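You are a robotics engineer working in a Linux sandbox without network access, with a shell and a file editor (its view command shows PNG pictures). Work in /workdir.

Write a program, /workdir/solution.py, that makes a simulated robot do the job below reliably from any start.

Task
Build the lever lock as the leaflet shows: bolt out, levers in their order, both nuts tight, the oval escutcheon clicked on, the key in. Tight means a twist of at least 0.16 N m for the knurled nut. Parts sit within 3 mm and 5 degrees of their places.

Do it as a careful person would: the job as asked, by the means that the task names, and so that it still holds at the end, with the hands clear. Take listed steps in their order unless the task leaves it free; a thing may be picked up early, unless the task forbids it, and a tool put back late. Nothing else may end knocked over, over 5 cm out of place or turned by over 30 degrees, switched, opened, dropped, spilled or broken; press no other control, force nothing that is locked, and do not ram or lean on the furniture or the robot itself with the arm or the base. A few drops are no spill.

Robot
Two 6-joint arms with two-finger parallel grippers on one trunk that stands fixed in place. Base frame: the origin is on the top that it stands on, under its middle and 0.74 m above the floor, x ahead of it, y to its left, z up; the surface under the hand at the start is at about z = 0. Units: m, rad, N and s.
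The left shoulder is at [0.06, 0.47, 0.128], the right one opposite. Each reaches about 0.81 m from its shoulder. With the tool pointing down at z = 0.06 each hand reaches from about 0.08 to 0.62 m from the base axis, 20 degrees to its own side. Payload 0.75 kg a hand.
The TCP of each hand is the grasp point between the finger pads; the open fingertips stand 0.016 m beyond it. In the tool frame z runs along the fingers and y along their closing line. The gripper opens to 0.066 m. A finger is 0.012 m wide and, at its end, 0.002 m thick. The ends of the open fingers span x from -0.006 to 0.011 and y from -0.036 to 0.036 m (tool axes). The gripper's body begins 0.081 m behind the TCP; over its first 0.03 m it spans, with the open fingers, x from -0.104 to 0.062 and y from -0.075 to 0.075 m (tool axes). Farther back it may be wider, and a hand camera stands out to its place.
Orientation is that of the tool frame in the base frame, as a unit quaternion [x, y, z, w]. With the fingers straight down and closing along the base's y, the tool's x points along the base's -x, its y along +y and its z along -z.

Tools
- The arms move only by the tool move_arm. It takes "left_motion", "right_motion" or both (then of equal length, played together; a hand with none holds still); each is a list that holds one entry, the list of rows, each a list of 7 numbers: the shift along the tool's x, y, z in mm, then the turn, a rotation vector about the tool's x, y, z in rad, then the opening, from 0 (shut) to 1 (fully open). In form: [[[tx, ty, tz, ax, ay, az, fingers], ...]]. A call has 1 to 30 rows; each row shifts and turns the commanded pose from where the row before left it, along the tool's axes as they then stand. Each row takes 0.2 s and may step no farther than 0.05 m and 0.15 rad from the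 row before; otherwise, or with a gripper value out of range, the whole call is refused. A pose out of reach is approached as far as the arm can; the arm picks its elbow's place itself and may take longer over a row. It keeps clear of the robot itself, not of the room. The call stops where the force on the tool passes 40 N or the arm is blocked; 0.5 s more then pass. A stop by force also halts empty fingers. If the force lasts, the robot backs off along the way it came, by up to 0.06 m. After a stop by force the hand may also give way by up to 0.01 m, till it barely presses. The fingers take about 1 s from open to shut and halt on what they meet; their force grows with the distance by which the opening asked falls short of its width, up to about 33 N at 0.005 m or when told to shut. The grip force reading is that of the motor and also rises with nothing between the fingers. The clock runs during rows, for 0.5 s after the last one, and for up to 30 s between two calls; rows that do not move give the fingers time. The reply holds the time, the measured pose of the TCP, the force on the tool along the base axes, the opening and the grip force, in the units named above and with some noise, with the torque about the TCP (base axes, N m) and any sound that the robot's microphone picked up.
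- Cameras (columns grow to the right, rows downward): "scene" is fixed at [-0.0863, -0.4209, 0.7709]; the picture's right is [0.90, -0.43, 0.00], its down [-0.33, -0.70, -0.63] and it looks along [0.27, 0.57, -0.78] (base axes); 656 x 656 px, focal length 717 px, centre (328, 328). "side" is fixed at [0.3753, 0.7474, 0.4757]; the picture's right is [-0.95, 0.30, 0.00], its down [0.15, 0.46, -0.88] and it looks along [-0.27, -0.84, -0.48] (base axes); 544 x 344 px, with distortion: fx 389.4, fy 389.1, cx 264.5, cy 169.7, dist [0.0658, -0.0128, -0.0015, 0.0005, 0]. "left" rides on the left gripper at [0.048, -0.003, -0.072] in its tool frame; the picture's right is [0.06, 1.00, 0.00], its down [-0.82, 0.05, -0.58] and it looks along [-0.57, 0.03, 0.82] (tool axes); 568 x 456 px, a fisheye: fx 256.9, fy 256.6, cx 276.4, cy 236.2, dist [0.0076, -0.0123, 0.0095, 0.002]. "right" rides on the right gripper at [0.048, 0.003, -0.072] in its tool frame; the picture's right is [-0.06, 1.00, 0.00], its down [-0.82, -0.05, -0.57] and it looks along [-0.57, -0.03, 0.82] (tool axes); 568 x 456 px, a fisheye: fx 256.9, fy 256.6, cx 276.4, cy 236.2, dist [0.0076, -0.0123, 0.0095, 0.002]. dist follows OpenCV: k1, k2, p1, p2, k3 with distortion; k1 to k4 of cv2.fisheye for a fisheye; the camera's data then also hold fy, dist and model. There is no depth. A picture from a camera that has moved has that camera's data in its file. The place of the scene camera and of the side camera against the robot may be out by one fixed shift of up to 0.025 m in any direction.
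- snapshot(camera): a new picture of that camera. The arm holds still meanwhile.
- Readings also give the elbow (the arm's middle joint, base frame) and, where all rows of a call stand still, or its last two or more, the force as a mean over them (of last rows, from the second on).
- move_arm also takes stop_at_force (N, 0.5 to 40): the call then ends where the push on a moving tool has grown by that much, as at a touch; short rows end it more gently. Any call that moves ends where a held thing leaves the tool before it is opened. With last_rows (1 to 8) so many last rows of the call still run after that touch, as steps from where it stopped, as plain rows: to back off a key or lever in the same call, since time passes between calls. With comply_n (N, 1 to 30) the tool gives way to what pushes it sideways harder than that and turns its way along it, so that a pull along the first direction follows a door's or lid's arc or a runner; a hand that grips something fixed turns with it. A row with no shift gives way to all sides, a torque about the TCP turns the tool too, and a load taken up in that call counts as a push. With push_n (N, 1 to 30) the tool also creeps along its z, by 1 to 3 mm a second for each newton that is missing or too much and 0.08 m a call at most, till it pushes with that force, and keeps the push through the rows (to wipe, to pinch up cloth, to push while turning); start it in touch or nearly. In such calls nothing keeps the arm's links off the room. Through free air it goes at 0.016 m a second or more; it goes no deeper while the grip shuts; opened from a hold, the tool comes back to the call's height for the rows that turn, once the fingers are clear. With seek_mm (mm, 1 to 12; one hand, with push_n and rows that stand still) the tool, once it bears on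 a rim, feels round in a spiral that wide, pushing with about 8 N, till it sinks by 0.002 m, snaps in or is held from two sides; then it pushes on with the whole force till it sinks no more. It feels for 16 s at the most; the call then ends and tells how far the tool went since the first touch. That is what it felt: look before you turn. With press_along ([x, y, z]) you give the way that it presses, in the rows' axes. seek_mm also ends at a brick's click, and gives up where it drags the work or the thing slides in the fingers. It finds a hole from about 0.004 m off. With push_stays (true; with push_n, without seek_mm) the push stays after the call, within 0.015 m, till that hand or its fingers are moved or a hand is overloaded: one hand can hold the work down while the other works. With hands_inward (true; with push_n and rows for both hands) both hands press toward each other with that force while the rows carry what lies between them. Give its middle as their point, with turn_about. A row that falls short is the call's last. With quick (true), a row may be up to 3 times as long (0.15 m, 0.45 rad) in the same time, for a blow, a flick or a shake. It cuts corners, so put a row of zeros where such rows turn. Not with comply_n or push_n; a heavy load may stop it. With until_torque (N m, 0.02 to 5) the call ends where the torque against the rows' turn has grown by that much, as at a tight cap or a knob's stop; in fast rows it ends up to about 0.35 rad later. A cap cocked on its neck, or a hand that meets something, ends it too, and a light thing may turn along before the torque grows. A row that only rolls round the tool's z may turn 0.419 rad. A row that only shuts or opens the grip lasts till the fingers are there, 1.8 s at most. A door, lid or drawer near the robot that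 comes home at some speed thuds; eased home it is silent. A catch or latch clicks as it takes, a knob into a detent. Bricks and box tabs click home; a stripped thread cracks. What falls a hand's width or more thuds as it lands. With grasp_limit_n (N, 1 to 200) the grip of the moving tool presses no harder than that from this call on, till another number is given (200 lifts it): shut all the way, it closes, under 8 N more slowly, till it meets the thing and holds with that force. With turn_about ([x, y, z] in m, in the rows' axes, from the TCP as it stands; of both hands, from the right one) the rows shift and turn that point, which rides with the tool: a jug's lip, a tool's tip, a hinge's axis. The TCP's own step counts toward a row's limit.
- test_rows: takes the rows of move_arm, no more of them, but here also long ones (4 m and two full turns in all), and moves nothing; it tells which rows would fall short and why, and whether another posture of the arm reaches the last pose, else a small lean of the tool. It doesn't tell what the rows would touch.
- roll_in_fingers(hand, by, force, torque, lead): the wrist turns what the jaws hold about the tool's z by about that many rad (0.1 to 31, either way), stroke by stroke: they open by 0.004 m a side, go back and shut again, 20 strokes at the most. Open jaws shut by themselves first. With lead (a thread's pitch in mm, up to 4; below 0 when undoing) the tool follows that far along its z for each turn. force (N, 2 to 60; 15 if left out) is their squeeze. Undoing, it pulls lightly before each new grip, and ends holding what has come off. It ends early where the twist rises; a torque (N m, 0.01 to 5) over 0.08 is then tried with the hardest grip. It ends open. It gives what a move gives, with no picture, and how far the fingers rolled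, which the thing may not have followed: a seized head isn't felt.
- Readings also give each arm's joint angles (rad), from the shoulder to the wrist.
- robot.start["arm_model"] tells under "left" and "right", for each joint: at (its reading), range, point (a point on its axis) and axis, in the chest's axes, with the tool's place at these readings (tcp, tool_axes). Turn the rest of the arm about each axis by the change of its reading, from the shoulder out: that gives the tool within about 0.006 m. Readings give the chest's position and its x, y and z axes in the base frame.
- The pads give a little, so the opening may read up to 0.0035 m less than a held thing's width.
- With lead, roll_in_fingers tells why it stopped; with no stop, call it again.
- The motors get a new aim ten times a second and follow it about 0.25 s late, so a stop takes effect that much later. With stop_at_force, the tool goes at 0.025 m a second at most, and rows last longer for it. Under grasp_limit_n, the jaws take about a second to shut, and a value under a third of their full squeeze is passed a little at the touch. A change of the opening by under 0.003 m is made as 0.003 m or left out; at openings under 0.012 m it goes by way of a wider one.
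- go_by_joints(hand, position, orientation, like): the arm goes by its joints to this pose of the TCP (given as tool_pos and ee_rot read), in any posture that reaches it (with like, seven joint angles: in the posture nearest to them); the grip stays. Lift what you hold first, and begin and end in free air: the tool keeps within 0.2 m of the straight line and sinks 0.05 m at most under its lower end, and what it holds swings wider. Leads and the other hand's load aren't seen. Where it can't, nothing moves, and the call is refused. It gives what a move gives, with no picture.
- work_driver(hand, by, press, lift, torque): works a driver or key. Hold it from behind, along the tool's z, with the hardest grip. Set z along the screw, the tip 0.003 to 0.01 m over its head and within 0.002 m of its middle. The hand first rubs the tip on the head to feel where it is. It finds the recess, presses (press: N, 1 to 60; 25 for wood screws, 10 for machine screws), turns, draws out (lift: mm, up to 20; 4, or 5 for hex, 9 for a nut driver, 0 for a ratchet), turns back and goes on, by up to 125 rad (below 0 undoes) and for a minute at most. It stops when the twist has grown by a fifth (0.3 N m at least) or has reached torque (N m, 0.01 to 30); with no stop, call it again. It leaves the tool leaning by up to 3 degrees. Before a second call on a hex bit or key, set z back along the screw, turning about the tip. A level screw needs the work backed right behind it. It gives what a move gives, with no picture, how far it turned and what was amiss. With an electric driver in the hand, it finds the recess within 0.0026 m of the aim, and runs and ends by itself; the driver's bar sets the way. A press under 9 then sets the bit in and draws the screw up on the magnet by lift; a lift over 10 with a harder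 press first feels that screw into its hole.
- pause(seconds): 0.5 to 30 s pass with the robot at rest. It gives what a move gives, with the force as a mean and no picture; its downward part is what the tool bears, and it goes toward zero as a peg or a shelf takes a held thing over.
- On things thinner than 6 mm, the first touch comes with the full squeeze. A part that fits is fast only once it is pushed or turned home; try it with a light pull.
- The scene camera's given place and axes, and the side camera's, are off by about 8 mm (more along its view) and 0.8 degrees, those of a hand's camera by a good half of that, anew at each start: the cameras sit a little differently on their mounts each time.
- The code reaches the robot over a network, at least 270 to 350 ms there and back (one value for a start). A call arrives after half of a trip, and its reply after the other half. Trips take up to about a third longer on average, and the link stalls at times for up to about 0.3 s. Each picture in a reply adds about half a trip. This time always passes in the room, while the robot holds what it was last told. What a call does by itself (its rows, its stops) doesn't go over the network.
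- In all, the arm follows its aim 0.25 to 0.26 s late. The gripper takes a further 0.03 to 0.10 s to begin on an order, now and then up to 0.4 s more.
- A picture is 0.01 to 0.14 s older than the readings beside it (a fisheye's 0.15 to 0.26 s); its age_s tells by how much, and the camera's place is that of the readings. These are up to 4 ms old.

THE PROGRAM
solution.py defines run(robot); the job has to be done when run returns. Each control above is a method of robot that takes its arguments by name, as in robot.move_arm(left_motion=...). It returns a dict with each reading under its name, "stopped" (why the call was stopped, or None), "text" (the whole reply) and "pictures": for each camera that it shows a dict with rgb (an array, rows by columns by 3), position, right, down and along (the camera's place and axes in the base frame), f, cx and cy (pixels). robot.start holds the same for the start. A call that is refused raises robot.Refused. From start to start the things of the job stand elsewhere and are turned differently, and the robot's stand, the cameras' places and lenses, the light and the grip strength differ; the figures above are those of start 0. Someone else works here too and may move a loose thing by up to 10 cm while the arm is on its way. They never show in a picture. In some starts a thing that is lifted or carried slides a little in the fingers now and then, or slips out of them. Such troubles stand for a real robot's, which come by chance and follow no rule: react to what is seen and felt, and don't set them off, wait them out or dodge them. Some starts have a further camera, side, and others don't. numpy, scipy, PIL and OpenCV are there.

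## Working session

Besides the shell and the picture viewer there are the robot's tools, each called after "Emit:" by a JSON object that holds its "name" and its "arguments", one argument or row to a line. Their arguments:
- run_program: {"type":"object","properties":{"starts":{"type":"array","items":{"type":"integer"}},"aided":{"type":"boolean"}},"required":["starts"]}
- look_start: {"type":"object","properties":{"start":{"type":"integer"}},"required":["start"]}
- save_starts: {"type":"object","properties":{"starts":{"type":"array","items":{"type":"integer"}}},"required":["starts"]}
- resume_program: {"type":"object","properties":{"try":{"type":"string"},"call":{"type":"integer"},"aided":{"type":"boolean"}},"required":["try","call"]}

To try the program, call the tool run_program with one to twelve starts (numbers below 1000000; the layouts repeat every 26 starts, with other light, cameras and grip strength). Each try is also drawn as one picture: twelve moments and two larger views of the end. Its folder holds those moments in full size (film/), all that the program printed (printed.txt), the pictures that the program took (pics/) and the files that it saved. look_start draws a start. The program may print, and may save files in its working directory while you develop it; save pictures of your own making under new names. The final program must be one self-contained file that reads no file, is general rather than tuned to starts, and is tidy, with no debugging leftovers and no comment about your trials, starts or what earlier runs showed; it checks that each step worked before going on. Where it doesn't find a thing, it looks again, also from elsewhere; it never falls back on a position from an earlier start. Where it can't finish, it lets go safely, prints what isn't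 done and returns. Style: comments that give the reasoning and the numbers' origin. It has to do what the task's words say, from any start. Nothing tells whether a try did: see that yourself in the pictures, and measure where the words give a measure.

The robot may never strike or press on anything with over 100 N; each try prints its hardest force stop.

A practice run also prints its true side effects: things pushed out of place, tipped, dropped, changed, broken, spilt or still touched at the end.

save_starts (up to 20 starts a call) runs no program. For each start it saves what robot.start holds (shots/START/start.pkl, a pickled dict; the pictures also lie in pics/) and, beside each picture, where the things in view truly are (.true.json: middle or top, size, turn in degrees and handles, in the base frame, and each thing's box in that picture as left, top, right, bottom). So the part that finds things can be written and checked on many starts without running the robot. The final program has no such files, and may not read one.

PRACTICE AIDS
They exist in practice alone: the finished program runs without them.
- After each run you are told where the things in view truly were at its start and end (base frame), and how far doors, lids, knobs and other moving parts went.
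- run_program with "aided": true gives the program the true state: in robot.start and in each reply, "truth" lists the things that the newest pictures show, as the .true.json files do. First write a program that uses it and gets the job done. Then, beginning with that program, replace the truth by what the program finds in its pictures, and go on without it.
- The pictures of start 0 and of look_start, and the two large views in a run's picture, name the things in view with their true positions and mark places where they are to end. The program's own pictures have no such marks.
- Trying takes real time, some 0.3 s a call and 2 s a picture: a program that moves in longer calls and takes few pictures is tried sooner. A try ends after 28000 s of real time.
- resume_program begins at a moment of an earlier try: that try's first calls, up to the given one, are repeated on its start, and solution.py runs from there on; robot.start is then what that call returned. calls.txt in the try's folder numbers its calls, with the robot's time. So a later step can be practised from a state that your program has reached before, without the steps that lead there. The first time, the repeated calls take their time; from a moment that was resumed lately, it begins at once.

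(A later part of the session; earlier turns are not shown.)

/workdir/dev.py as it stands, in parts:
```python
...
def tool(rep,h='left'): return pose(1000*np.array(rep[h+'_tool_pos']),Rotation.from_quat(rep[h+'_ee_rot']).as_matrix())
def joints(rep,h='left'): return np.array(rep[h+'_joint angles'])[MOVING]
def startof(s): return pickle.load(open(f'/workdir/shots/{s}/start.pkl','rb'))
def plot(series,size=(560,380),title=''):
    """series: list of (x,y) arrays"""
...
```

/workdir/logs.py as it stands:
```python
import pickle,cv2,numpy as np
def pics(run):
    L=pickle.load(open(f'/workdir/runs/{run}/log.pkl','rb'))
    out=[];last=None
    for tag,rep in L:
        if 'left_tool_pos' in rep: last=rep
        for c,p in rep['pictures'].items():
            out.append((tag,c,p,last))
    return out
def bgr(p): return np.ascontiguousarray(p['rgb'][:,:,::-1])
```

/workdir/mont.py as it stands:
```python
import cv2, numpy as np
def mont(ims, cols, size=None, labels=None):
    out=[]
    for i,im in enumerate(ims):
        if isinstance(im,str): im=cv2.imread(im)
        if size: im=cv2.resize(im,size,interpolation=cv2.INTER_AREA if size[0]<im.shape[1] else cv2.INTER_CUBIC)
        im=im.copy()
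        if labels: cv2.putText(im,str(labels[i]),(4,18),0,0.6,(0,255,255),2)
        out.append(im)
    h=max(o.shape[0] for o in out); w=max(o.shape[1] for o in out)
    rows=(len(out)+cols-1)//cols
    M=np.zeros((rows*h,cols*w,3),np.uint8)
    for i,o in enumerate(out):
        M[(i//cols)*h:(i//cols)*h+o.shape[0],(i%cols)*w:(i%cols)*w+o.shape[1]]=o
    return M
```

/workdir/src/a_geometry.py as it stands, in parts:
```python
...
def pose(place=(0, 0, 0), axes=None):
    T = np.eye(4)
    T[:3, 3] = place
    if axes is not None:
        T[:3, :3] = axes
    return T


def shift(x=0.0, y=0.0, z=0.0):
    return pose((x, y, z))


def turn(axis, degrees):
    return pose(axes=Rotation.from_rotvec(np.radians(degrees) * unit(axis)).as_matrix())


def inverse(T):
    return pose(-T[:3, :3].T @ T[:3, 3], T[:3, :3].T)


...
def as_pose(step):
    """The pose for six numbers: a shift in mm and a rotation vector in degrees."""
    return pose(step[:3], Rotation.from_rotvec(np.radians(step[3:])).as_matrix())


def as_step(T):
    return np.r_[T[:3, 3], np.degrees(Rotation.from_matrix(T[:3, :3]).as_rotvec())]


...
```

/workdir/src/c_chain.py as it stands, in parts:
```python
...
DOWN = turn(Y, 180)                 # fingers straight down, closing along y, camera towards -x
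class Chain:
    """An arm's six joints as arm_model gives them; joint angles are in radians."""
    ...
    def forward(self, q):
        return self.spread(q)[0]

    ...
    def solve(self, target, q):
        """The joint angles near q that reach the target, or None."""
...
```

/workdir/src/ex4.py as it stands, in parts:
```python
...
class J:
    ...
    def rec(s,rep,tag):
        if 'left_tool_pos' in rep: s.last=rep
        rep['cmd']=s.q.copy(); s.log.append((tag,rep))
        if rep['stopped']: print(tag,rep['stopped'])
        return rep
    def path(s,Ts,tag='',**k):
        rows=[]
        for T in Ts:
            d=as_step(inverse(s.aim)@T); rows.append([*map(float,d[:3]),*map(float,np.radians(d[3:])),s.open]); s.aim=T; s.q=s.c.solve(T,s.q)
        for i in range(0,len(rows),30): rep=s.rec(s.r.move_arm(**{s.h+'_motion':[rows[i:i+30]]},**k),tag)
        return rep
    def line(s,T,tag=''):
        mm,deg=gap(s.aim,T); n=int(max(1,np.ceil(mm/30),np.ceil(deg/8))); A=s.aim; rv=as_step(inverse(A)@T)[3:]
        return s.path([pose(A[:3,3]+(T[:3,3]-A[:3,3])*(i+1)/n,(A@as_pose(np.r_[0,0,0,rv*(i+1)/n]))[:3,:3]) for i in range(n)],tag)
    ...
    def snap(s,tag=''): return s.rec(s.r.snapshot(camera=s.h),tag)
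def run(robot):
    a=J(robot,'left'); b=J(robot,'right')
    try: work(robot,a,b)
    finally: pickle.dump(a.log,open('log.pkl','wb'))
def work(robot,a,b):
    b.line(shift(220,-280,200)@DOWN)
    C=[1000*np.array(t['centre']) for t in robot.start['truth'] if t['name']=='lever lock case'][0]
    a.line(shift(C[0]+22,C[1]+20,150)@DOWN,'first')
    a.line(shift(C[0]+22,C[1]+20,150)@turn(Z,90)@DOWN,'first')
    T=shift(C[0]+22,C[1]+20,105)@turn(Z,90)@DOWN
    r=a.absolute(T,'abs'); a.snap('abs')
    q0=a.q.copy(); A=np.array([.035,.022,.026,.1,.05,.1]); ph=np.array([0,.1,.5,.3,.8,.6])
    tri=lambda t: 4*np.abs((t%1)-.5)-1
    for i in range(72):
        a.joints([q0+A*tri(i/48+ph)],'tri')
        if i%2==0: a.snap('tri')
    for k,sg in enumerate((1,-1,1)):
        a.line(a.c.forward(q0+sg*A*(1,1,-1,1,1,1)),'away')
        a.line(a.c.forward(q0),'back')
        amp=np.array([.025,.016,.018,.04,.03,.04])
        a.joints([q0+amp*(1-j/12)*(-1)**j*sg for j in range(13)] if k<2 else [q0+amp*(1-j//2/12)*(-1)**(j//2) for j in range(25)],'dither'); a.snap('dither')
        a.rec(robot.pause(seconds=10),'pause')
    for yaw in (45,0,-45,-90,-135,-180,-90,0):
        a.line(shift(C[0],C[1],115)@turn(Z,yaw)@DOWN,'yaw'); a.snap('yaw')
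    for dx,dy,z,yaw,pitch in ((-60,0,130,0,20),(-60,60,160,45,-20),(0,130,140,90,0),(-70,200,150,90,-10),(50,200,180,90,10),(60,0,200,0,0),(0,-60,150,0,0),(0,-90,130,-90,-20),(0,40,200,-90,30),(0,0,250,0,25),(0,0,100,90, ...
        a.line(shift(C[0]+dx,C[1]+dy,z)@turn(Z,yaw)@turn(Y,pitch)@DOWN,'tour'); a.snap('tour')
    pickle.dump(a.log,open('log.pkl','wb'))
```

View /workdir/v/a.png

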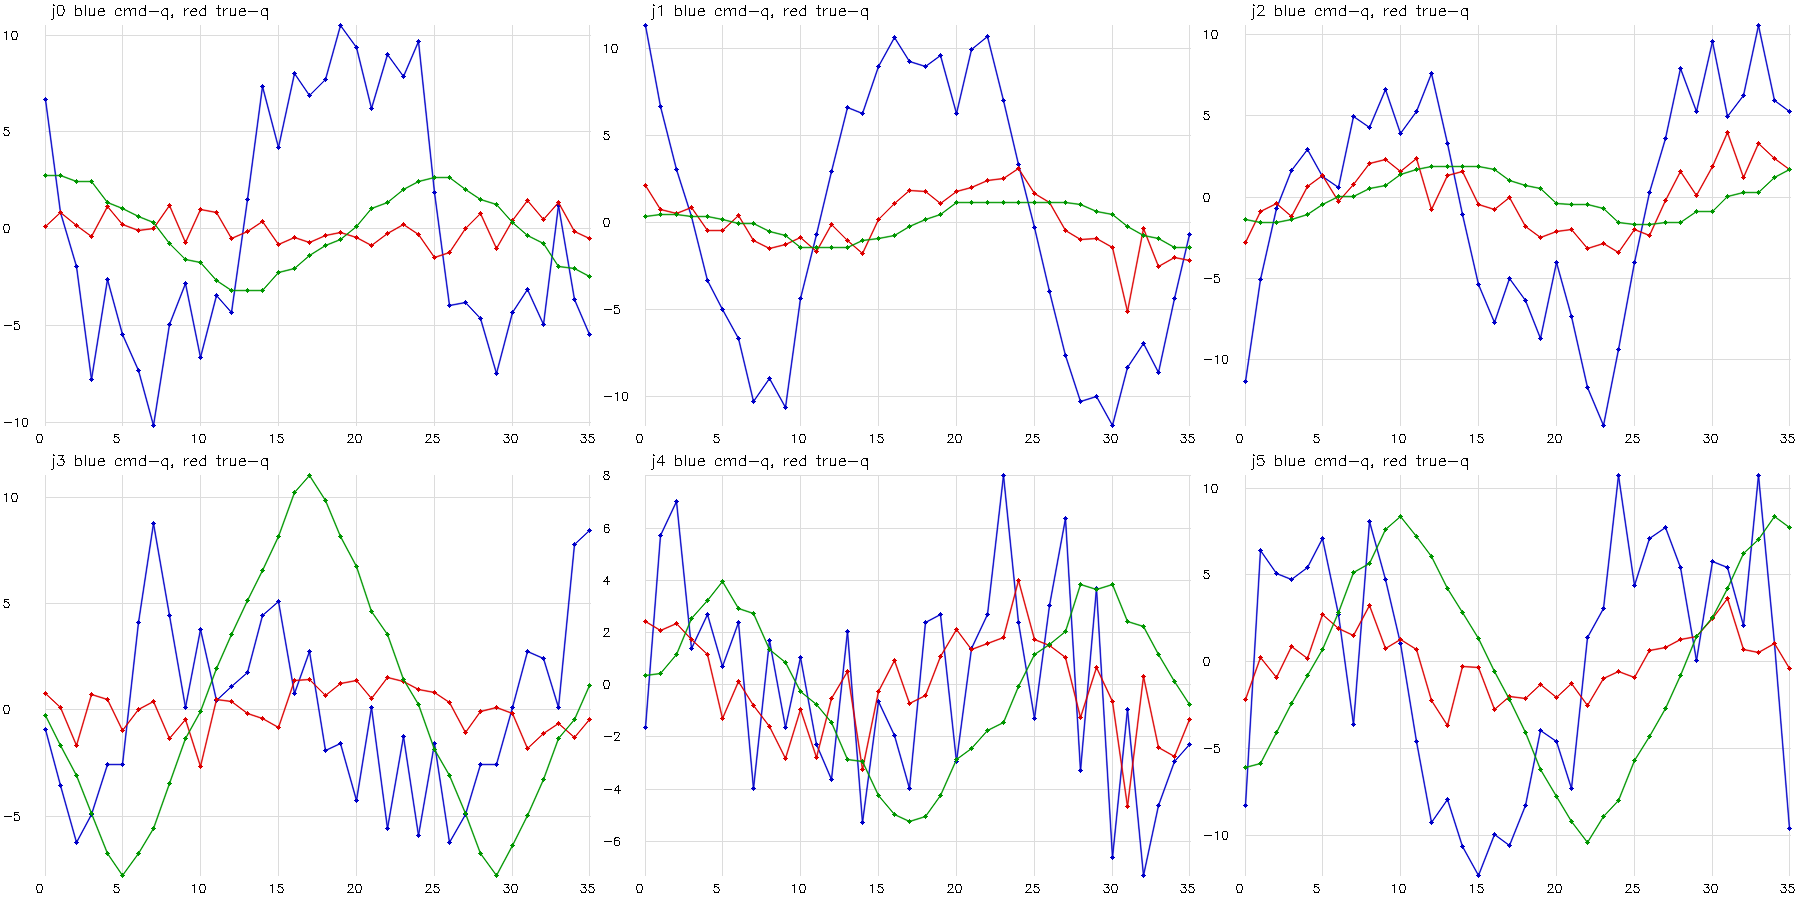

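```bash
cd /workdir; cat > t.py <<'E'
from dev import *
out=pickle.load(open('t8.pkl','rb'))[1:]; ch=Chain(startof(0),'left')
M0=as_pose(np.mean([as_step(inverse(o[4])@o[5]) for o in out],0))
for name,get in (('tool',lambda o:o[4]),('cam',lambda o:o[5]@inverse(M0)),('fk',lambda o:ch.forward(o[1])),('cmd',lambda o:ch.forward(o[0]))):
    d=np.array([as_step(inverse(get(o))@o[3]) for o in out]); print(name,d.std(0),np.diff(d,axis=0).std(0)/1.41)
d=np.array([as_step(inverse(ch.forward(o[1]))@o[5]@inverse(M0)) for o in out]); print('fk-cam',d.std(0))
L=pickle.load(open('runs/006_start13/log.pkl','rb'))
R=[(t,r) for t,r in L if t.startswith('step') or t=='grip']
for t,r in R[:34]+R[60:68]: print(t,r['time_s'],np.round(1000*joints(r)).astype(int),1000*np.array(r['left_tool_pos']),r['left_ee_rot'])
np.set_printoptions(precision=6); print(out[0][5])
E
python3 t.py
```

```text
tool [0.45 0.34 0.17 0.08 0.07 0.04] [0.17 0.18 0.16 0.06 0.07 0.03]
cam [0.47 0.3  0.14 0.05 0.02 0.04] [0.14 0.14 0.11 0.03 0.02 0.02]
fk [0.5  0.4  0.24 0.08 0.07 0.06] [0.22 0.29 0.25 0.06 0.08 0.06]
cmd [2.33 2.07 1.83 0.23 0.29 0.65] [0.93 0.75 0.64 0.16 0.2  0.21]
fk-cam [0.25 0.31 0.24 0.06 0.07 0.08]
step01 9.8 [1143  286 1686   -3 1175 2719] [233.4  90.9  82.4] [0.709, -0.705, -0.002, -0.003]
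step01 10.9 [1143  286 1686   -3 1175 2719] [233.4  90.9  82.3] [0.709, -0.705, -0.002, -0.003]
step01 11.9 [1143  286 1686   -3 1175 2719] [233.4  90.8  82.3] [0.709, -0.705, -0.002, -0.003]
step01 13.0 [1143  288 1686   -3 1175 2719] [233.2  90.8  81.8] [0.708, -0.706, -0.002, -0.003]
step01 14.1 [1143  288 1684   -3 1175 2719] [233.2  90.7  81.8] [0.708, -0.706, -0.002, -0.003]
step01 15.7 [1143  290 1684   -3 1176 2717] [233.4  90.9  80.7] [0.708, -0.706, -0.003, -0.003]
step01 16.8 [1143  290 1684   -3 1176 2717] [233.5  90.8  80.8] [0.708, -0.706, -0.003, -0.003]
step01 17.9 [1143  291 1682   -3 1176 2714] [233.5  90.8  80.3] [0.707, -0.707, -0.004, -0.003]
step01 18.9 [1143  291 1682   -3 1176 2714] [233.6  90.6  80.3] [0.707, -0.707, -0.004, -0.003]
step01 20.0 [1143  291 1682   -3 1176 2712] [233.7  90.6  80.4] [-0.707, 0.708, 0.004, 0.003]
step0-1 21.6 [1143  293 1682   -3 1176 2712] [233.8  90.5  80.5] [-0.707, 0.708, 0.004, 0.003]
step0-1 22.6 [1143  293 1681   -3 1176 2712] [233.9  90.4  80.5] [-0.707, 0.708, 0.004, 0.003]
step0-1 23.7 [1143  293 1681   -3 1176 2712] [233.9  90.2  81. ] [0.707, -0.707, -0.004, -0.003]
step0-1 24.7 [1143  293 1681   -3 1176 2712] [233.9  90.1  81. ] [0.707, -0.707, -0.004, -0.003]
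step0-1 25.8 [1143  293 1681   -3 1176 2712] [233.9  90.   81. ] [-0.707, 0.708, 0.004, 0.003]
step0-1 27.4 [1143  293 1681   -3 1176 2712] [233.9  89.9  81. ] [-0.707, 0.708, 0.004, 0.003]
step0-1 28.5 [1143  293 1681   -3 1176 2712] [233.9  89.8  81. ] [-0.707, 0.708, 0.004, 0.002]
step0-1 29.6 [1143  293 1681   -3 1176 2712] [233.9  89.9  80.9] [-0.707, 0.708, 0.004, 0.002]
step0-1 30.6 [1143  293 1681   -2 1176 2712] [233.8  89.9  80.8] [-0.707, 0.708, 0.004, 0.003]
step0-1 31.7 [1143  293 1681   -2 1176 2714] [233.7  90.   80.8] [0.707, -0.707, -0.004, -0.003]
step11 33.2 [1143  293 1681   -2 1176 2714] [233.6  90.   80.7] [-0.707, 0.708, 0.004, 0.003]
step11 34.3 [1143  293 1681   -2 1176 2714] [233.4  90.1  80.6] [-0.707, 0.708, 0.004, 0.003]
step11 35.3 [1143  293 1682   -2 1176 2714] [233.4  90.2  80.5] [-0.707, 0.708, 0.004, 0.003]
step11 36.4 [1143  293 1682   -2 1175 2714] [233.3  90.2  80.2] [-0.707, 0.708, 0.004, 0.003]
step11 37.5 [1143  293 1684   -2 1175 2714] [233.2  90.4  80.1] [-0.707, 0.708, 0.004, 0.003]
step11 39.0 [1143  293 1688   -2 1175 2714] [232.7  91.3  79. ] [-0.707, 0.708, 0.006, 0.003]
step11 40.1 [1143  291 1688   -2 1173 2714] [232.6  91.4  78.9] [-0.707, 0.708, 0.006, 0.003]
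step11 41.2 [1143  291 1693   -2 1171 2714] [232.3  92.2  77.6] [-0.706, 0.708, 0.006, 0.004]
step11 42.2 [1145  291 1695   -2 1171 2714] [232.2  92.4  77.6] [-0.706, 0.708, 0.006, 0.004]
step11 43.2 [1145  291 1695   -2 1169 2714] [232.1  92.7  77.3] [-0.706, 0.708, 0.008, 0.004]
step1-1 44.8 [1145  291 1696   -2 1169 2714] [231.9  93.1  77.2] [-0.706, 0.708, 0.008, 0.004]
step1-1 45.9 [1145  291 1696   -2 1169 2714] [231.8  93.2  77.2] [-0.706, 0.708, 0.008, 0.004]
step1-1 46.9 [1145  290 1696   -2 1169 2714] [231.8  93.3  77.3] [-0.706, 0.708, 0.008, 0.004]
step1-1 48.0 [1145  290 1696   -2 1171 2714] [231.7  93.4  77.3] [-0.706, 0.708, 0.008, 0.004]
grip 86.6 [1096  202 1311 -384 1435 1105] [334.2  98.3 245.5] [0.004, 0.977, 0.002, 0.214]
grip 88.8 [1098  201 1314 -386 1433 1107] [334.   98.5 245.2] [0.003, 0.977, 0.002, 0.214]
grip 91.0 [1098  201 1316 -386 1429 1107] [334.   98.2 245.3] [0.003, 0.977, 0.001, 0.215]
grip 93.2 [1098  201 1316 -386 1428 1107] [334.   98.  245.4] [0.003, 0.977, 0.0, 0.215]
grip 95.4 [1098  195 1323 -386 1422 1108] [333.6  98.7 245.3] [0.004, 0.976, -0.001, 0.216]
grip 97.5 [1098  194 1323 -386 1431 1108] [332.8 100.2 244.9] [0.004, 0.977, 0.003, 0.214]
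grip 99.9 [1098  194 1323 -386 1431 1108] [332.7 100.1 245.3] [0.003, 0.977, 0.002, 0.214]
grip 104.7 [1098  194 1323 -386 1431 1108] [332.8 100.3 246. ] [0.003, 0.977, 0.002, 0.215]
[[ -0.999428   0.0216     0.026019 224.1     ]
 [  0.032885   0.800119   0.59894   46.5     ]
 [ -0.007882   0.599453  -0.800371 169.      ]
 [  0.         0.         0.         1.      ]]
```

```bash
cd /workdir; python3 - <<'E'
s=open('src/ex4.py').read()
head=s[:s.index('def run(robot)')]
open('src/exJ.py','w').write(head)
open('src/ex5.py','w').write('''
def run(robot):
    a=J(robot,'left'); b=J(robot,'right')
    try: work(robot,a,b)
    finally: pickle.dump(a.log,open('log.pkl','wb'))
def work(robot,a,b):
    b.line(shift(220,-280,200)@DOWN)
    C=[1000*np.array(t['centre']) for t in robot.start['truth'] if t['name']=='lever lock case'][0]
    a.line(shift(C[0]+22,C[1]+20,150)@DOWN,'first')
    a.line(shift(C[0]+22,C[1]+20,150)@turn(Z,90)@DOWN,'first')
    T=shift(C[0]+22,C[1]+20,115)@turn(Z,90)@DOWN
    a.line(T,'first')
    for i in range(12): a.rec(robot.pause(seconds=1),'pause')
    for i in range(20): a.path([T],'still1')
    for i in range(12): a.path([T]*5,'still5')
    for i in range(12): a.rec(robot.pause(seconds=1),'pause')
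    for i in range(20): a.path([shift(z=-1)@a.aim],'down1')
    for i in range(10): a.path([shift(z=2)@a.aim],'up2')
    for i in range(15): a.joints([a.q+(0,0,0,0,.002,0)],'j4+2')
    for i in range(15): a.joints([a.q-(0,0,0,0,.002,0)],'j4-2')
    for i in range(12): a.joints([a.q+(.002,0,0,0,0,0)],'j0+2')
    for i in range(12): a.joints([a.q-(.002,0,0,0,0,0)],'j0-2')
    q0=a.q.copy(); amp=np.array([.015,-.016,.016,.012,.012,-.015])
    for k in range(10):
        sg=(-1)**k
        a.joints([q0+sg*1.5*amp],'away'); a.joints([q0],'back')
        a.joints([q0+amp*(1-j/12)*(-1)**j*sg for j in range(13)] if k<5 else [q0+amp*(1-j//2/12)*(-1)**(j//2) for j in range(25)],'dither')
''')
E
cat src/a_geometry.py src/c_chain.py src/exJ.py src/ex5.py > solution.py
```

```text
(no output)
```

Emit:
{"name": "run_program", "arguments": {
  "starts": [0,13],
  "aided": true
}}

```text
start 0: the program ran to its end; ended at 252 s after 174 calls; force stops 0; side effects: none; picture: runs/009_start0/film.png
truly, at the start (base frame, m): lock bolt middle [0.361, -0.003, 0.019], turned 99.0 degrees; red-tipped lever middle [0.278, 0.226, 0.023], turned -90.0 degrees; white-tipped lever middle [0.131, 0.226, 0.023], turned -90.0 degrees; blue-tipped lever middle [0.204, 0.331, 0.023], turned -90.0 degrees; black-tipped lever middle [0.277, 0.331, 0.023], turned -90.0 degrees; green-tipped lever middle [0.13, 0.331, 0.023], turned -90.0 degrees; purple-tipped lever middle [0.203, 0.226, 0.023], turned -90.0 degrees; spring comb middle [0.333, 0.146, 0.022], turned -177.0 degrees; ward block middle [0.086, 0.117, 0.02], turned -167.0 degrees; lock cap middle [0.206, -0.07, 0.019], turned -90.0 degrees; six-lever key middle [0.133, -0.17, 0.054], turned -90.0 degrees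; knurled nut middle [0.237, -0.252, 0.007], turned 69.0 degrees; knurled nut middle [0.21, -0.272, 0.007], turned 146.0 degrees; oval escutcheon middle [0.105, -0.055, 0.024], turned 0.0 degrees; lock leaflet middle [0.508, 0.077, 0.133], turned -87.0 degrees; lever lock case middle [0.211, 0.08, 0.03], turned -90.0 degrees
truly, at the end (base frame, m): lock bolt middle [0.361, -0.003, 0.019], turned 99.0 degrees; red-tipped lever middle [0.278, 0.226, 0.023], turned -90.0 degrees; white-tipped lever middle [0.131, 0.226, 0.023], turned -90.0 degrees; blue-tipped lever middle [0.204, 0.331, 0.023], turned -90.0 degrees; black-tipped lever middle [0.277, 0.331, 0.023], turned -90.0 degrees; green-tipped lever middle [0.13, 0.331, 0.023], turned -90.0 degrees; purple-tipped lever middle [0.203, 0.226, 0.023], turned -90.0 degrees; spring comb middle [0.333, 0.146, 0.022], turned -177.0 degrees; ward block middle [0.086, 0.117, 0.02], turned -167.0 degrees; lock cap middle [0.206, -0.07, 0.019], turned -90.0 degrees; six-lever key middle [0.133, -0.17, 0.054], turned -90.0 degrees; knurled nut middle [0.237, -0.252, 0.007], turned 69.0 degrees; knurled nut middle [0.21, -0.272, 0.007], turned 146.0 degrees; oval escutcheon middle [0.105, -0.055, 0.024], turned 0.0 degrees; lever lock case middle [0.211, 0.08, 0.03], turned -90.0 degrees; lock kit board middle [0.205, 0.08, 0.019], turned -90.0 degrees

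start 13: the program ran to its end; ended at 257 s after 174 calls; force stops 0; side effects: none; picture: runs/009_start13/film.png
truly, at the start (base frame, m): lock bolt middle [0.34, -0.023, 0.025], turned -73.0 degrees; red-tipped lever middle [0.278, 0.226, 0.023], turned -90.0 degrees; white-tipped lever middle [0.131, 0.226, 0.023], turned -90.0 degrees; blue-tipped lever middle [0.204, 0.331, 0.023], turned -90.0 degrees; black-tipped lever middle [0.277, 0.331, 0.023], turned -90.0 degrees; green-tipped lever middle [0.13, 0.331, 0.023], turned -90.0 degrees; purple-tipped lever middle [0.203, 0.226, 0.023], turned -90.0 degrees; spring comb middle [0.322, 0.106, 0.022], turned 156.0 degrees; ward block middle [0.059, 0.34, 0.016], turned -42.0 degrees; lock cap middle [0.206, -0.07, 0.019], turned -90.0 degrees; six-lever key middle [0.133, -0.17, 0.054], turned -90.0 degrees; knurled nut middle [0.333, -0.151, 0.019], turned 60.0 degrees; knurled nut middle [0.231, -0.253, 0.007], turned -162.0 degrees; oval escutcheon middle [0.105, -0.055, 0.024], turned 0.0 degrees; lock leaflet middle [0.505, 0.15, 0.133], turned -96.0 degrees; lever lock case middle [0.211, 0.08, 0.03], turned -90.0 degrees
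truly, at the end (base frame, m): lock bolt middle [0.34, -0.023, 0.025], turned -73.0 degrees; red-tipped lever middle [0.278, 0.226, 0.023], turned -90.0 degrees; white-tipped lever middle [0.131, 0.226, 0.023], turned -90.0 degrees; blue-tipped lever middle [0.204, 0.331, 0.023], turned -90.0 degrees; black-tipped lever middle [0.277, 0.331, 0.023], turned -90.0 degrees; green-tipped lever middle [0.13, 0.331, 0.023], turned -90.0 degrees; purple-tipped lever middle [0.203, 0.226, 0.023], turned -90.0 degrees; spring comb middle [0.322, 0.106, 0.022], turned 156.0 degrees; ward block middle [0.059, 0.34, 0.016], turned -42.0 degrees; lock cap middle [0.206, -0.07, 0.019], turned -90.0 degrees; six-lever key middle [0.133, -0.17, 0.054], turned -90.0 degrees; knurled nut middle [0.333, -0.151, 0.019], turned 60.0 degrees; knurled nut middle [0.231, -0.253, 0.007], turned -162.0 degrees; oval escutcheon middle [0.105, -0.055, 0.024], turned 0.0 degrees; lever lock case middle [0.211, 0.08, 0.03], turned -90.0 degrees; lock kit board middle [0.205, 0.08, 0.019], turned -90.0 degrees
```

```bash
cd /workdir; cat > t.py <<'E'
from dev import *
ims=[]
for s in (0,13):
    L=pickle.load(open(f'runs/009_start{s}/log.pkl','rb'))[3:]; ch=Chain(startof(s),'left')
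    c=np.array([r['cmd'] for t,r in L]); q=np.array([joints(r) for t,r in L]); n=np.arange(len(L))
    for i in (0,1,2,3,4,5): ims.append(plot([(n,1000*(c[:,i]-c[0,i])),(n,1000*(q[:,i]-c[0,i]))],title=f's{s} j{i}',size=(640,290)))
    print([(i,t) for i,(t,r) in enumerate(L) if t!=L[i-1][0]][:12])
    for t,r in L:
        if t=='dither': print(1000*(joints(r)-r['cmd']),tool(r)[:3,3]-ch.forward(r['cmd'])[:3,3])
cv2.imwrite('v/a.png',mont(ims,3))
E
python3 t.py
```

```text
[(0, 'pause'), (12, 'still1'), (32, 'still5'), (44, 'pause'), (56, 'down1'), (76, 'up2'), (86, 'j4+2'), (101, 'j4-2'), (116, 'j0+2'), (128, 'j0-2'), (140, 'away'), (141, 'back')]
[ 1.01  1.    2.01 -3.35  4.09  2.06] [-0.49  0.98 -0.81]
[-3.99  4.    4.01 -5.35  1.09  2.06] [ 1.91  2.28 -3.01]
[ 3.01 -3.    2.01 -3.35 -3.91  4.06] [-0.29 -0.52  0.19]
[ 0.01 10.    2.01 -3.35 -0.91  2.06] [ 1.01  0.98 -4.81]
[ 3.01 -3.    6.01 -5.35  1.09  4.06] [-0.89  1.58 -0.71]
[ 5.01  3.   -2.99 -3.35  3.09  6.06] [-0.99 -0.72 -1.01]
[ 1.01  3.   -2.99 -3.35  1.09 -0.94] [ 0.81 -0.22 -0.61]
[ 0.01  3.    4.01 -3.35 -0.91  1.06] [ 0.31  1.48 -2.11]
[ 3.01  3.   -0.99 -3.35 -3.91  4.06] [-0.29 -1.32 -0.81]
[ 3.01 -3.    8.01 -3.35 -3.91  1.06] [-1.29  0.98 -1.31]
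[(0, 'pause'), (12, 'still1'), (32, 'still5'), (44, 'pause'), (56, 'down1'), (76, 'up2'), (86, 'j4+2'), (101, 'j4-2'), (116, 'j0+2'), (128, 'j0-2'), (140, 'away'), (141, 'back')]
[  0.74   0.91   2.4  -10.22   2.97   3.78] [ 0.91  1.78 -0.91]
[-2.26 12.91 -4.6  -9.22  0.97  5.78] [ 2.51  0.08 -4.21]
[  2.74   2.91   1.4  -10.22   3.97   3.78] [ 0.41  1.78 -1.11]
[ -0.26  12.91  -4.6  -10.22   0.97   5.78] [ 2.41 -0.22 -3.81]
[ 0.74  0.91  2.4  -7.22  0.97  3.78] [ 0.41  0.78 -0.81]
[ -2.26   5.91  -0.6  -10.22   2.97   3.78] [ 2.71  1.58 -2.31]
[-2.26  7.91 -0.6  -9.22 -1.03  3.78] [ 2.31  0.38 -2.61]
[-0.26  3.91 -0.6  -9.22  3.97  1.78] [ 1.71  1.28 -1.91]
[ 0.74  3.91  1.4  -9.22  2.97  5.78] [ 0.51  1.28 -1.61]
[-0.26  2.91 -2.6  -7.22  0.97  3.78] [ 1.81  0.18 -0.81]
```

View /workdir/v/a.png

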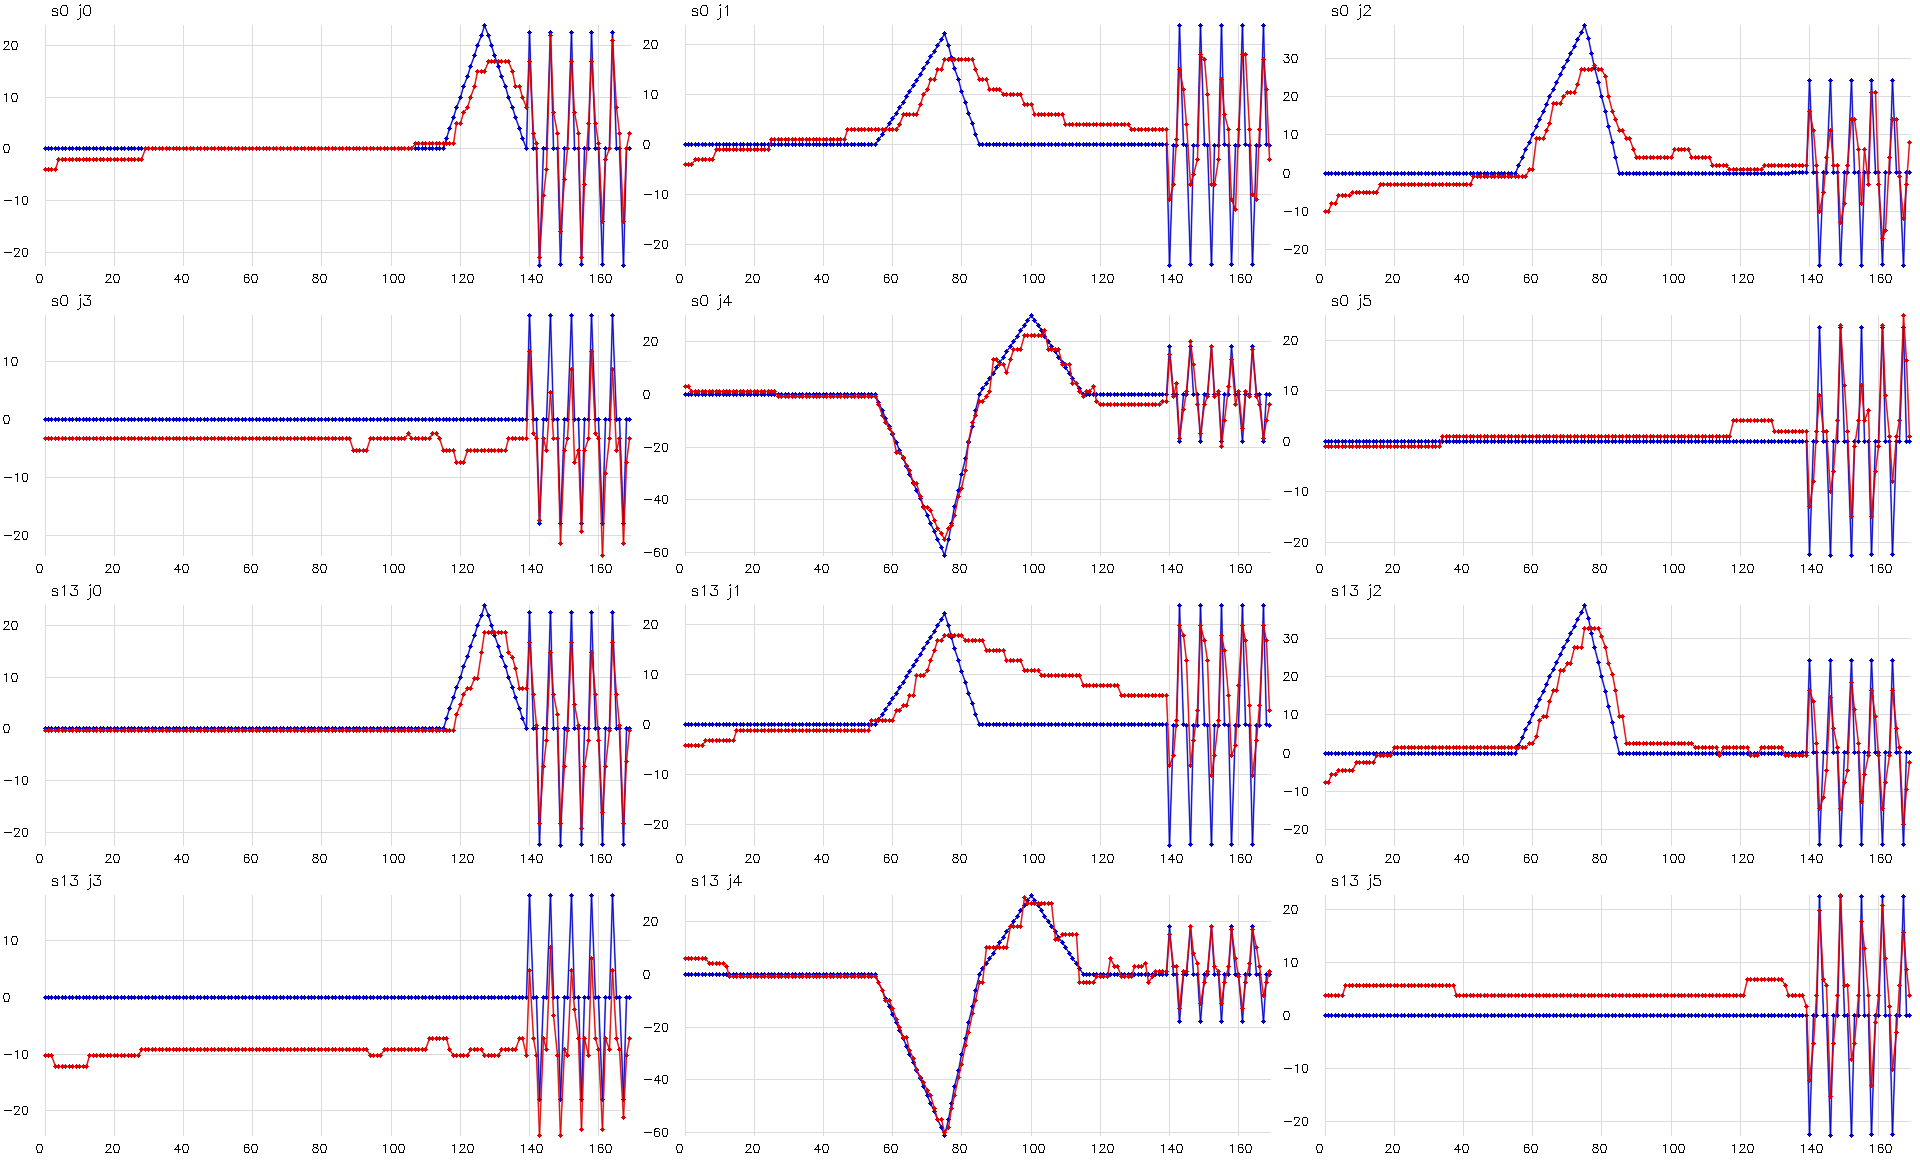

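```bash
cd /workdir; cat > t.py <<'E'
from dev import *
data=[]
for run,s,tags in (('008_start0',0,('tri',)),('009_start0',0,('j4+2','j4-2','j0+2','j0-2')),('009_start13',13,('j4+2','j4-2','j0+2','j0-2'))):
    L=pickle.load(open(f'runs/{run}/log.pkl','rb')); ch=Chain(startof(s),'left')
    R=[r for t,r in L if t in tags and 'left_tool_pos' in r]
    c=np.array([r['cmd'] for r in R]); q=np.array([ch.solve(tool(r),joints(r)) for r in R]); data.append((ch,c,q))
def test(name,f):
    o=[]
    for ch,c,q in data:
        e=[]
        for ci in c:
            T=ch.forward(ci); T[:3,:3]=f(Rotation.from_matrix(T[:3,:3])).as_matrix(); e.append(ch.solve(T,ci)-ci)
        e=np.diff(e,axis=0); r=np.diff(q-c,axis=0); o+=[np.corrcoef(e[:,k],r[:,k])[0,1] for k in (3,4,5)]
    print(name,np.array(o))
for st in (.005,.01,.02): test(f'rotvec {st}',lambda R:Rotation.from_rotvec(np.round(R.as_rotvec()/st)*st))
for st in (.001,.005,.01): test(f'quat {st}',lambda R:Rotation.from_quat(np.round(R.as_quat()/st)*st))
for st in (.01,np.radians(.5),np.radians(1)): test(f'euler {st}',lambda R:Rotation.from_euler('xyz',np.round(R.as_euler('xyz')/st)*st))
ch,c,q=data[2]
for a,b in zip(c,q): print(1000*(a-c[0]),1000*(b-c[0]))
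E
python3 t.py 2>/dev/null
```

```text
rotvec 0.005 [-0.04  0.1   0.05  0.06 -0.36  0.47 -0.03 -0.1  -0.24]
rotvec 0.01 [ 0.1   0.09  0.07  0.06 -0.1  -0.09 -0.06  0.28 -0.07]
rotvec 0.02 [-0.15  0.11 -0.09  0.14  0.38  0.16 -0.06 -0.17 -0.01]
quat 0.001 [ 0.11 -0.06  0.19  0.   -0.2  -0.15 -0.15 -0.33  0.06]
quat 0.005 [-0.1  -0.09 -0.01 -0.03 -0.32 -0.14  0.04 -0.22 -0.15]
quat 0.01 [-0.14  0.05 -0.13 -0.   -0.1   0.02 -0.18 -0.13 -0.2 ]
euler 0.01 [-0.28  0.19 -0.18  0.07 -0.12  0.18  0.02  0.1   0.04]
euler 0.008726646259971648 [ 0.07 -0.12 -0.12  0.04 -0.22  0.09  0.04 -0.13 -0.28]
euler 0.017453292519943295 [ 0.17 -0.06 -0.    0.08 -0.14  0.18  0.01 -0.21 -0.  ]
[0. 0. 0. 0. 0. 0.] [-0.1  16.16  9.64 -9.35 -5.4   5.76]
[-0. -0. -0. -0.  2.  0.] [ 0.4  15.76  2.92 -9.12  8.05  6.1 ]
[-0. -0. -0. -0.  4.  0.] [ 0.61 14.57  3.2  -9.83  7.08  6.54]
[-0. -0. -0. -0.  6.  0.] [ 0.38 14.86  1.02 -9.83  8.97  6.29]
[-0. -0. -0. -0.  8.  0.] [-0.32 13.56  2.49 -8.6   6.23  5.22]
[-0.   -0.   -0.   -0.   10.01  0.  ] [-0.2  13.04  2.9  -8.6   6.35  5.33]
[-0.   -0.   -0.   -0.   12.01  0.  ] [-0.2  12.82  2.5  -8.6   6.96  5.33]
[-0.   -0.   -0.01 -0.   14.01  0.  ] [-0.2  12.72  2.3  -8.6   7.26  5.33]
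[-0.   -0.   -0.01 -0.   16.01  0.  ] [  0.77  14.05   1.29 -11.58  16.52   7.18]
[-0.   -0.   -0.01 -0.   18.01  0.  ] [  0.77  13.84   0.89 -11.58  17.13   7.17]
[-0.   -0.   -0.01 -0.   20.01  0.  ] [-0.16 13.99  0.29 -9.64 16.89  5.65]
[-0.   -0.   -0.01 -0.   22.01  0.  ] [-0.05 13.58  0.88 -9.64 16.7   5.76]
[-0.   -0.01 -0.01 -0.   24.01  0.  ] [-0.1  11.33  3.29 -8.72 24.75  5.4 ]
[-0.   -0.01 -0.01 -0.   26.01  0.  ] [-0.91 11.07  3.28 -6.8  24.32  4.  ]
[-0.   -0.01 -0.01 -0.   28.02  0.  ] [-0.93 11.66  2.07 -6.8  24.93  3.98]
[-0.   -0.01 -0.01 -0.   26.02  0.  ] [ 0.44 10.39  3.54 -9.42 23.56  6.15]
[-0.   -0.01 -0.01 -0.   24.02  0.  ] [ 0.44 10.39  3.54 -9.42 23.56  6.15]
[-0.   -0.01 -0.01 -0.   22.02  0.  ] [-0.48  9.75  3.73 -7.49 23.31  4.65]
[-0.   -0.01 -0.01 -0.   20.02  0.  ] [-0.61 10.75  1.93 -7.5  24.11  4.51]
[-0.   -0.01 -0.02 -0.   18.02  0.  ] [-0.61 10.54  1.53 -7.5  24.72  4.51]
[-0.   -0.01 -0.02 -0.   16.02  0.  ] [-0.4  11.    0.52 -7.49 25.28  4.71]
[-0.   -0.01 -0.02 -0.   14.03  0.  ] [-0.51 10.28  0.54 -8.6  11.45  4.98]
[-0.   -0.01 -0.02 -0.   12.03  0.  ] [-0.51 10.18  0.34 -8.6  11.76  4.98]
[-0.   -0.01 -0.02 -0.   10.03  0.  ] [-0.5   9.38  1.14 -8.6  11.76  4.99]
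[-0.   -0.01 -0.02 -0.    8.03  0.  ] [-0.39  9.45  0.34 -8.59 12.49  5.09]
[-0.   -0.01 -0.02 -0.    6.03  0.  ] [-0.39  9.34  0.14 -8.59 12.8   5.09]
[-0.   -0.01 -0.02 -0.    4.03  0.  ] [-0.87  8.75  1.32 -6.64 11.52  4.02]
[-0.   -0.01 -0.02 -0.    2.03  0.  ] [-0.98  8.95  0.32 -6.64 12.31  3.9 ]
[-0.   -0.01 -0.02 -0.    0.03  0.  ] [-0.95  8.45 -0.53 -6.48 -3.42  3.92]
[-0.   -0.01 -0.02 -0.   -1.96  0.  ] [-1.06  8.17 -0.12 -6.48 -3.55  3.82]
[ 2.   -0.01 -0.02  0.   -1.97 -0.  ] [-0.83  8.03  0.07 -6.48 -3.61  4.04]
[ 4.   -0.02 -0.02  0.   -1.97 -0.  ] [-0.83  8.03  0.07 -6.48 -3.6   4.03]
[ 6.   -0.02 -0.01  0.   -1.97 -0.  ] [  0.35   8.49  -0.91 -10.43  -1.69   6.45]
[ 8.   -0.02 -0.01  0.   -1.97 -0.  ] [ 1.7   9.31 -1.4  -8.45 -2.72  2.95]
[10.   -0.02 -0.01  0.   -1.97 -0.  ] [  3.83   9.15  -1.87 -10.42  -1.39   4.27]
[12.   -0.03 -0.    0.   -1.97 -0.  ] [  6.9    8.6   -1.43 -10.4   -1.27   4.51]
[14.   -0.03  0.    0.   -1.97 -0.  ] [  8.33   7.38  -0.02 -11.13  -3.31   6.17]
[16.   -0.03  0.    0.   -1.97 -0.  ] [ 7.81  6.89  0.69 -6.96  1.39  4.33]
[18.   -0.03  0.01  0.   -1.97 -0.  ] [ 9.55  8.06 -1.69 -9.64  1.44  6.9 ]
[20.   -0.04  0.01  0.   -1.98 -0.  ] [ 9.5   7.8  -1.33 -7.68  0.63  4.83]
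[22.   -0.04  0.02  0.   -1.98 -0.  ] [14.95  7.01  0.5  -9.13 -4.13  6.52]
[24.   -0.04  0.02  0.   -1.98 -0.  ] [ 17.5    7.63  -0.03 -11.1   -3.5    6.85]
[22.   -0.04  0.02  0.   -1.98 -0.  ] [ 17.73   7.51   0.15 -11.1   -3.55   7.08]
[20.   -0.05  0.03  0.   -1.98 -0.  ] [ 17.95   7.38   0.33 -11.09  -3.61   7.3 ]
[18.   -0.05  0.03  0.   -1.98 -0.  ] [ 18.32   6.46   0.6  -10.34  -1.09   7.42]
[16.   -0.05  0.03  0.   -1.98 -0.  ] [ 18.42   6.64  -0.01 -10.34  -0.65   7.52]
[14.   -0.05  0.04  0.   -1.98 -0.  ] [ 18.42   6.54  -0.21 -10.34  -0.35   7.52]
[12.   -0.06  0.04  0.   -1.98 -0.  ] [17.64  8.48 -3.34 -8.86  4.56  4.84]
[10.   -0.06  0.04  0.   -1.99 -0.  ] [15.87  7.72 -2.28 -9.87 -3.93  4.83]
[ 8.   -0.06  0.05  0.   -1.99 -0.  ] [13.54  6.38 -0.   -9.14 -3.01  5.1 ]
[ 6.   -0.06  0.05  0.   -1.99 -0.  ] [11.35  6.28  0.14 -9.14 -3.06  5.74]
[ 4.   -0.07  0.06  0.   -1.99 -0.  ] [ 9.37  6.85 -0.33 -9.14 -3.18  5.17]
[ 2.   -0.07  0.06  0.   -1.99 -0.  ] [ 8.5   6.67 -0.07 -9.15 -3.26  4.31]
[-0.   -0.07  0.06 -0.   -1.99 -0.  ] [ 6.76  7.54 -1.66 -8.43 -0.67  0.91]
```

```bash
cd /workdir; cat > src/ex6.py <<'E'

def run(robot):
    a=J(robot,'left'); b=J(robot,'right')
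    try: work(robot,a,b)
    finally: pickle.dump(a.log,open('log.pkl','wb'))
def work(robot,a,b):
    b.line(shift(220,-280,200)@DOWN)
    C=(211,80)
    a.line(shift(C[0]+22,C[1]+20,150)@DOWN,'first')
    a.line(shift(C[0]+22,C[1]+20,150)@turn(Z,90)@DOWN,'first')
    T=shift(C[0]+22,C[1]+20,115)@turn(Z,90)@DOWN
    a.line(T,'first')
    S=shift(12,10,10); R=turn((1,1,1),2)
    def exact(T,tag,n=1,still=0,**k):
        d=a.aim[:3,:3].T@(T[:3,3]-a.aim[:3,3])/n
        rows=[[*map(float,d),0,0,0,1.0]]*n+[[0,0,0,0,0,0,1.0]]*still
        a.aim=pose(T[:3,3],a.aim[:3,:3]); a.q=a.c.solve(a.aim,a.q)
        a.rec(robot.move_arm(left_motion=[rows],**k),tag)
    for i in range(10): exact(S@T,'xa'); exact(T,'shift1')
    for i in range(10): exact(S@T,'xb'); exact(T,'shift8',8)
    for i in range(10): exact(S@T,'xc'); exact(T,'shift1still',1,5)
    for i in range(10): a.path([S@T@R],'xd'); a.path([T],'turn1')
    for i in range(10): a.path([S@T@R],'xe'); a.path([T]*6,'turn1still')
    for i in range(10): a.path([S@T@R],'xf'); a.path([S@T],'xg'); exact(T,'turnshift',4)
    for i in range(10): exact(S@T,'xh'); exact(T,'stopforce',1,0,stop_at_force=20)
E
cat src/a_geometry.py src/c_chain.py src/exJ.py src/ex6.py > solution.py
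```

```text
(no output)
```

Emit:
{"name": "run_program", "arguments": {
  "starts": [0]
}}

```text
start 0: the program ran to its end; ended at 212 s after 154 calls; force stops 0; side effects: none; picture: runs/010_start0/film.png
truly, at the start (base frame, m): lock bolt middle [0.361, -0.003, 0.019], turned 99.0 degrees; red-tipped lever middle [0.278, 0.226, 0.023], turned -90.0 degrees; white-tipped lever middle [0.131, 0.226, 0.023], turned -90.0 degrees; blue-tipped lever middle [0.204, 0.331, 0.023], turned -90.0 degrees; black-tipped lever middle [0.277, 0.331, 0.023], turned -90.0 degrees; green-tipped lever middle [0.13, 0.331, 0.023], turned -90.0 degrees; purple-tipped lever middle [0.203, 0.226, 0.023], turned -90.0 degrees; spring comb middle [0.333, 0.146, 0.022], turned -177.0 degrees; ward block middle [0.086, 0.117, 0.02], turned -167.0 degrees; lock cap middle [0.206, -0.07, 0.019], turned -90.0 degrees; six-lever key middle [0.133, -0.17, 0.054], turned -90.0 degrees; knurled nut middle [0.237, -0.252, 0.007], turned 69.0 degrees; knurled nut middle [0.21, -0.272, 0.007], turned 146.0 degrees; oval escutcheon middle [0.105, -0.055, 0.024], turned 0.0 degrees; lock leaflet middle [0.508, 0.077, 0.133], turned -87.0 degrees; lever lock case middle [0.211, 0.08, 0.03], turned -90.0 degrees
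truly, at the end (base frame, m): lock bolt middle [0.361, -0.003, 0.019], turned 99.0 degrees; red-tipped lever middle [0.278, 0.226, 0.023], turned -90.0 degrees; white-tipped lever middle [0.131, 0.226, 0.023], turned -90.0 degrees; blue-tipped lever middle [0.204, 0.331, 0.023], turned -90.0 degrees; black-tipped lever middle [0.277, 0.331, 0.023], turned -90.0 degrees; green-tipped lever middle [0.13, 0.331, 0.023], turned -90.0 degrees; purple-tipped lever middle [0.203, 0.226, 0.023], turned -90.0 degrees; spring comb middle [0.333, 0.146, 0.022], turned -177.0 degrees; ward block middle [0.086, 0.117, 0.02], turned -167.0 degrees; lock cap middle [0.206, -0.07, 0.019], turned -90.0 degrees; six-lever key middle [0.133, -0.17, 0.054], turned -90.0 degrees; knurled nut middle [0.237, -0.252, 0.007], turned 69.0 degrees; knurled nut middle [0.21, -0.272, 0.007], turned 146.0 degrees; oval escutcheon middle [0.105, -0.055, 0.024], turned 0.0 degrees; lever lock case middle [0.211, 0.08, 0.03], turned -90.0 degrees; lock kit board middle [0.205, 0.08, 0.019], turned -90.0 degrees
```

```bash
cd /workdir; cat > t.py <<'E'
from dev import *
L=pickle.load(open(sorted(glob.glob('runs/*/log.pkl'))[-1],'rb'))[3:]
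for tag in dict.fromkeys(t for t,r in L):
    R=[r for t,r in L if t==tag]; ch=Chain(startof(0),'left')
    e=np.array([1000*(joints(r)-r['cmd']) for r in R]); p=np.array([tool(r)[:3,3]-ch.forward(r['cmd'])[:3,3] for r in R])
    print(f'{tag:12}',e.mean(0).round(1),e.std(0).round(1),p.mean(0),p.std(0))
print([round(1000*joints(r)[4]) for t,r in L if t[0]!='x'])
E
python3 t.py
```

```text
xa           [ 5.6 15.8  0.  -2.5 -3.4  9.4] [2.5 2.4 2.1 0.3 2.5 2.1] [-1.12 -1.3  -6.58] [0.89 0.77 1.07]
shift1       [-4.8 -4.7 -4.  -2.3  3.2 -3.6] [2.7 2.2 2.1 0.  2.  2.4] [2.41 0.54 2.97] [1.24 0.7  1.05]
xb           [ 7.5 23.1 -1.6 -2.4 -4.  10.4] [2.8 5.8 1.  0.  4.8 2.1] [-1.54 -2.13 -8.97] [0.94 1.32 1.92]
shift8       [-5.4  3.5 -6.2 -2.3 -1.1 -1.7] [1.5 4.9 1.2 0.  3.2 1.8] [ 3.23 -0.87  0.27] [0.44 1.04 1.71]
xc           [ 9.  31.2 -6.4 -2.4 -6.9 13. ] [2.3 2.9 1.9 0.  3.4 1.9] [ -1.39  -4.22 -10.84] [0.63 0.84 0.97]
shift1still  [  0.9  10.7 -10.9  -2.3  -3.3   2.2] [1.8 2.9 1.9 0.  3.2 1.8] [ 1.72 -3.39 -1.36] [0.58 0.93 0.7 ]
xd           [ 10.2  27.4 -12.6  -3.2  -6.   14.3] [1.8 3.3 7.5 1.4 6.  2.5] [-0.8  -5.86 -7.66] [0.64 1.3  1.25]
turn1        [ -0.1   3.9   5.   -7.9 -11.3   1.1] [2.1 3.4 7.5 0.9 4.7 1.5] [ 1.75  0.06 -3.12] [0.99 1.28 1.47]
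xe           [ 10.1  32.2 -12.   -1.8  -9.5  14.2] [2.3 3.1 5.  2.1 2.7 2.3] [-0.77 -6.24 -9.65] [1.26 1.04 0.72]
turn1still   [  0.2   9.8   4.   -6.  -13.8   1.9] [3.6 4.7 5.7 1.8 2.9 2.9] [ 1.72 -0.95 -5.28] [1.75 0.76 0.75]
xf           [ 10.5  30.7 -12.7  -3.   -9.5  13.8] [3.5 2.9 3.7 2.6 4.2 4.4] [-0.66 -6.28 -9.06] [0.87 1.14 0.99]
xg           [ 12.1  12.9   7.7  -6.4 -15.1   1.5] [2.  2.6 2.6 1.3 2.4 2.9] [-2.76 -2.23 -7.6 ] [0.64 0.81 0.98]
turnshift    [ -0.8   7.    1.8  -5.7 -10.5   0.7] [1.  2.2 2.8 0.8 2.3 1.6] [ 2.16 -0.81 -3.42] [0.37 0.54 0.82]
xh           [ 10.1  23.3   7.1  -5.4 -17.6  11.4] [2.2 3.1 1.7 0.  2.5 2.1] [ -1.91  -2.53 -11.67] [0.96 0.76 0.81]
stopforce    [ -1.3   2.9   3.1  -5.3 -12.8  -0.6] [2.2 2.8 2.6 0.  2.9 2. ] [ 2.33 -0.88 -2.03] [0.83 0.82 0.75]
[1257, 1257, 1257, 1258, 1255, 1257, 1262, 1255, 1255, 1258, 1255, 1260, 1255, 1253, 1251, 1253, 1250, 1253, 1250, 1248, 1250, 1248, 1246, 1253, 1253, 1253, 1250, 1248, 1248, 1257, 1246, 1251, 1248, 1244, 1237, 1244, 1243, 1239, 1237, 1237, 1237, 1241, 1239, 1246, 1239, 1239, 1243, 1243, 1237, 1237, 1244, 1244, 1244, 1248, 1241, 1244, 1246, 1241, 1241, 1241, 1239, 1241, 1236, 1244, 1243, 1241, 1237, 1243, 1241, 1246]
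```

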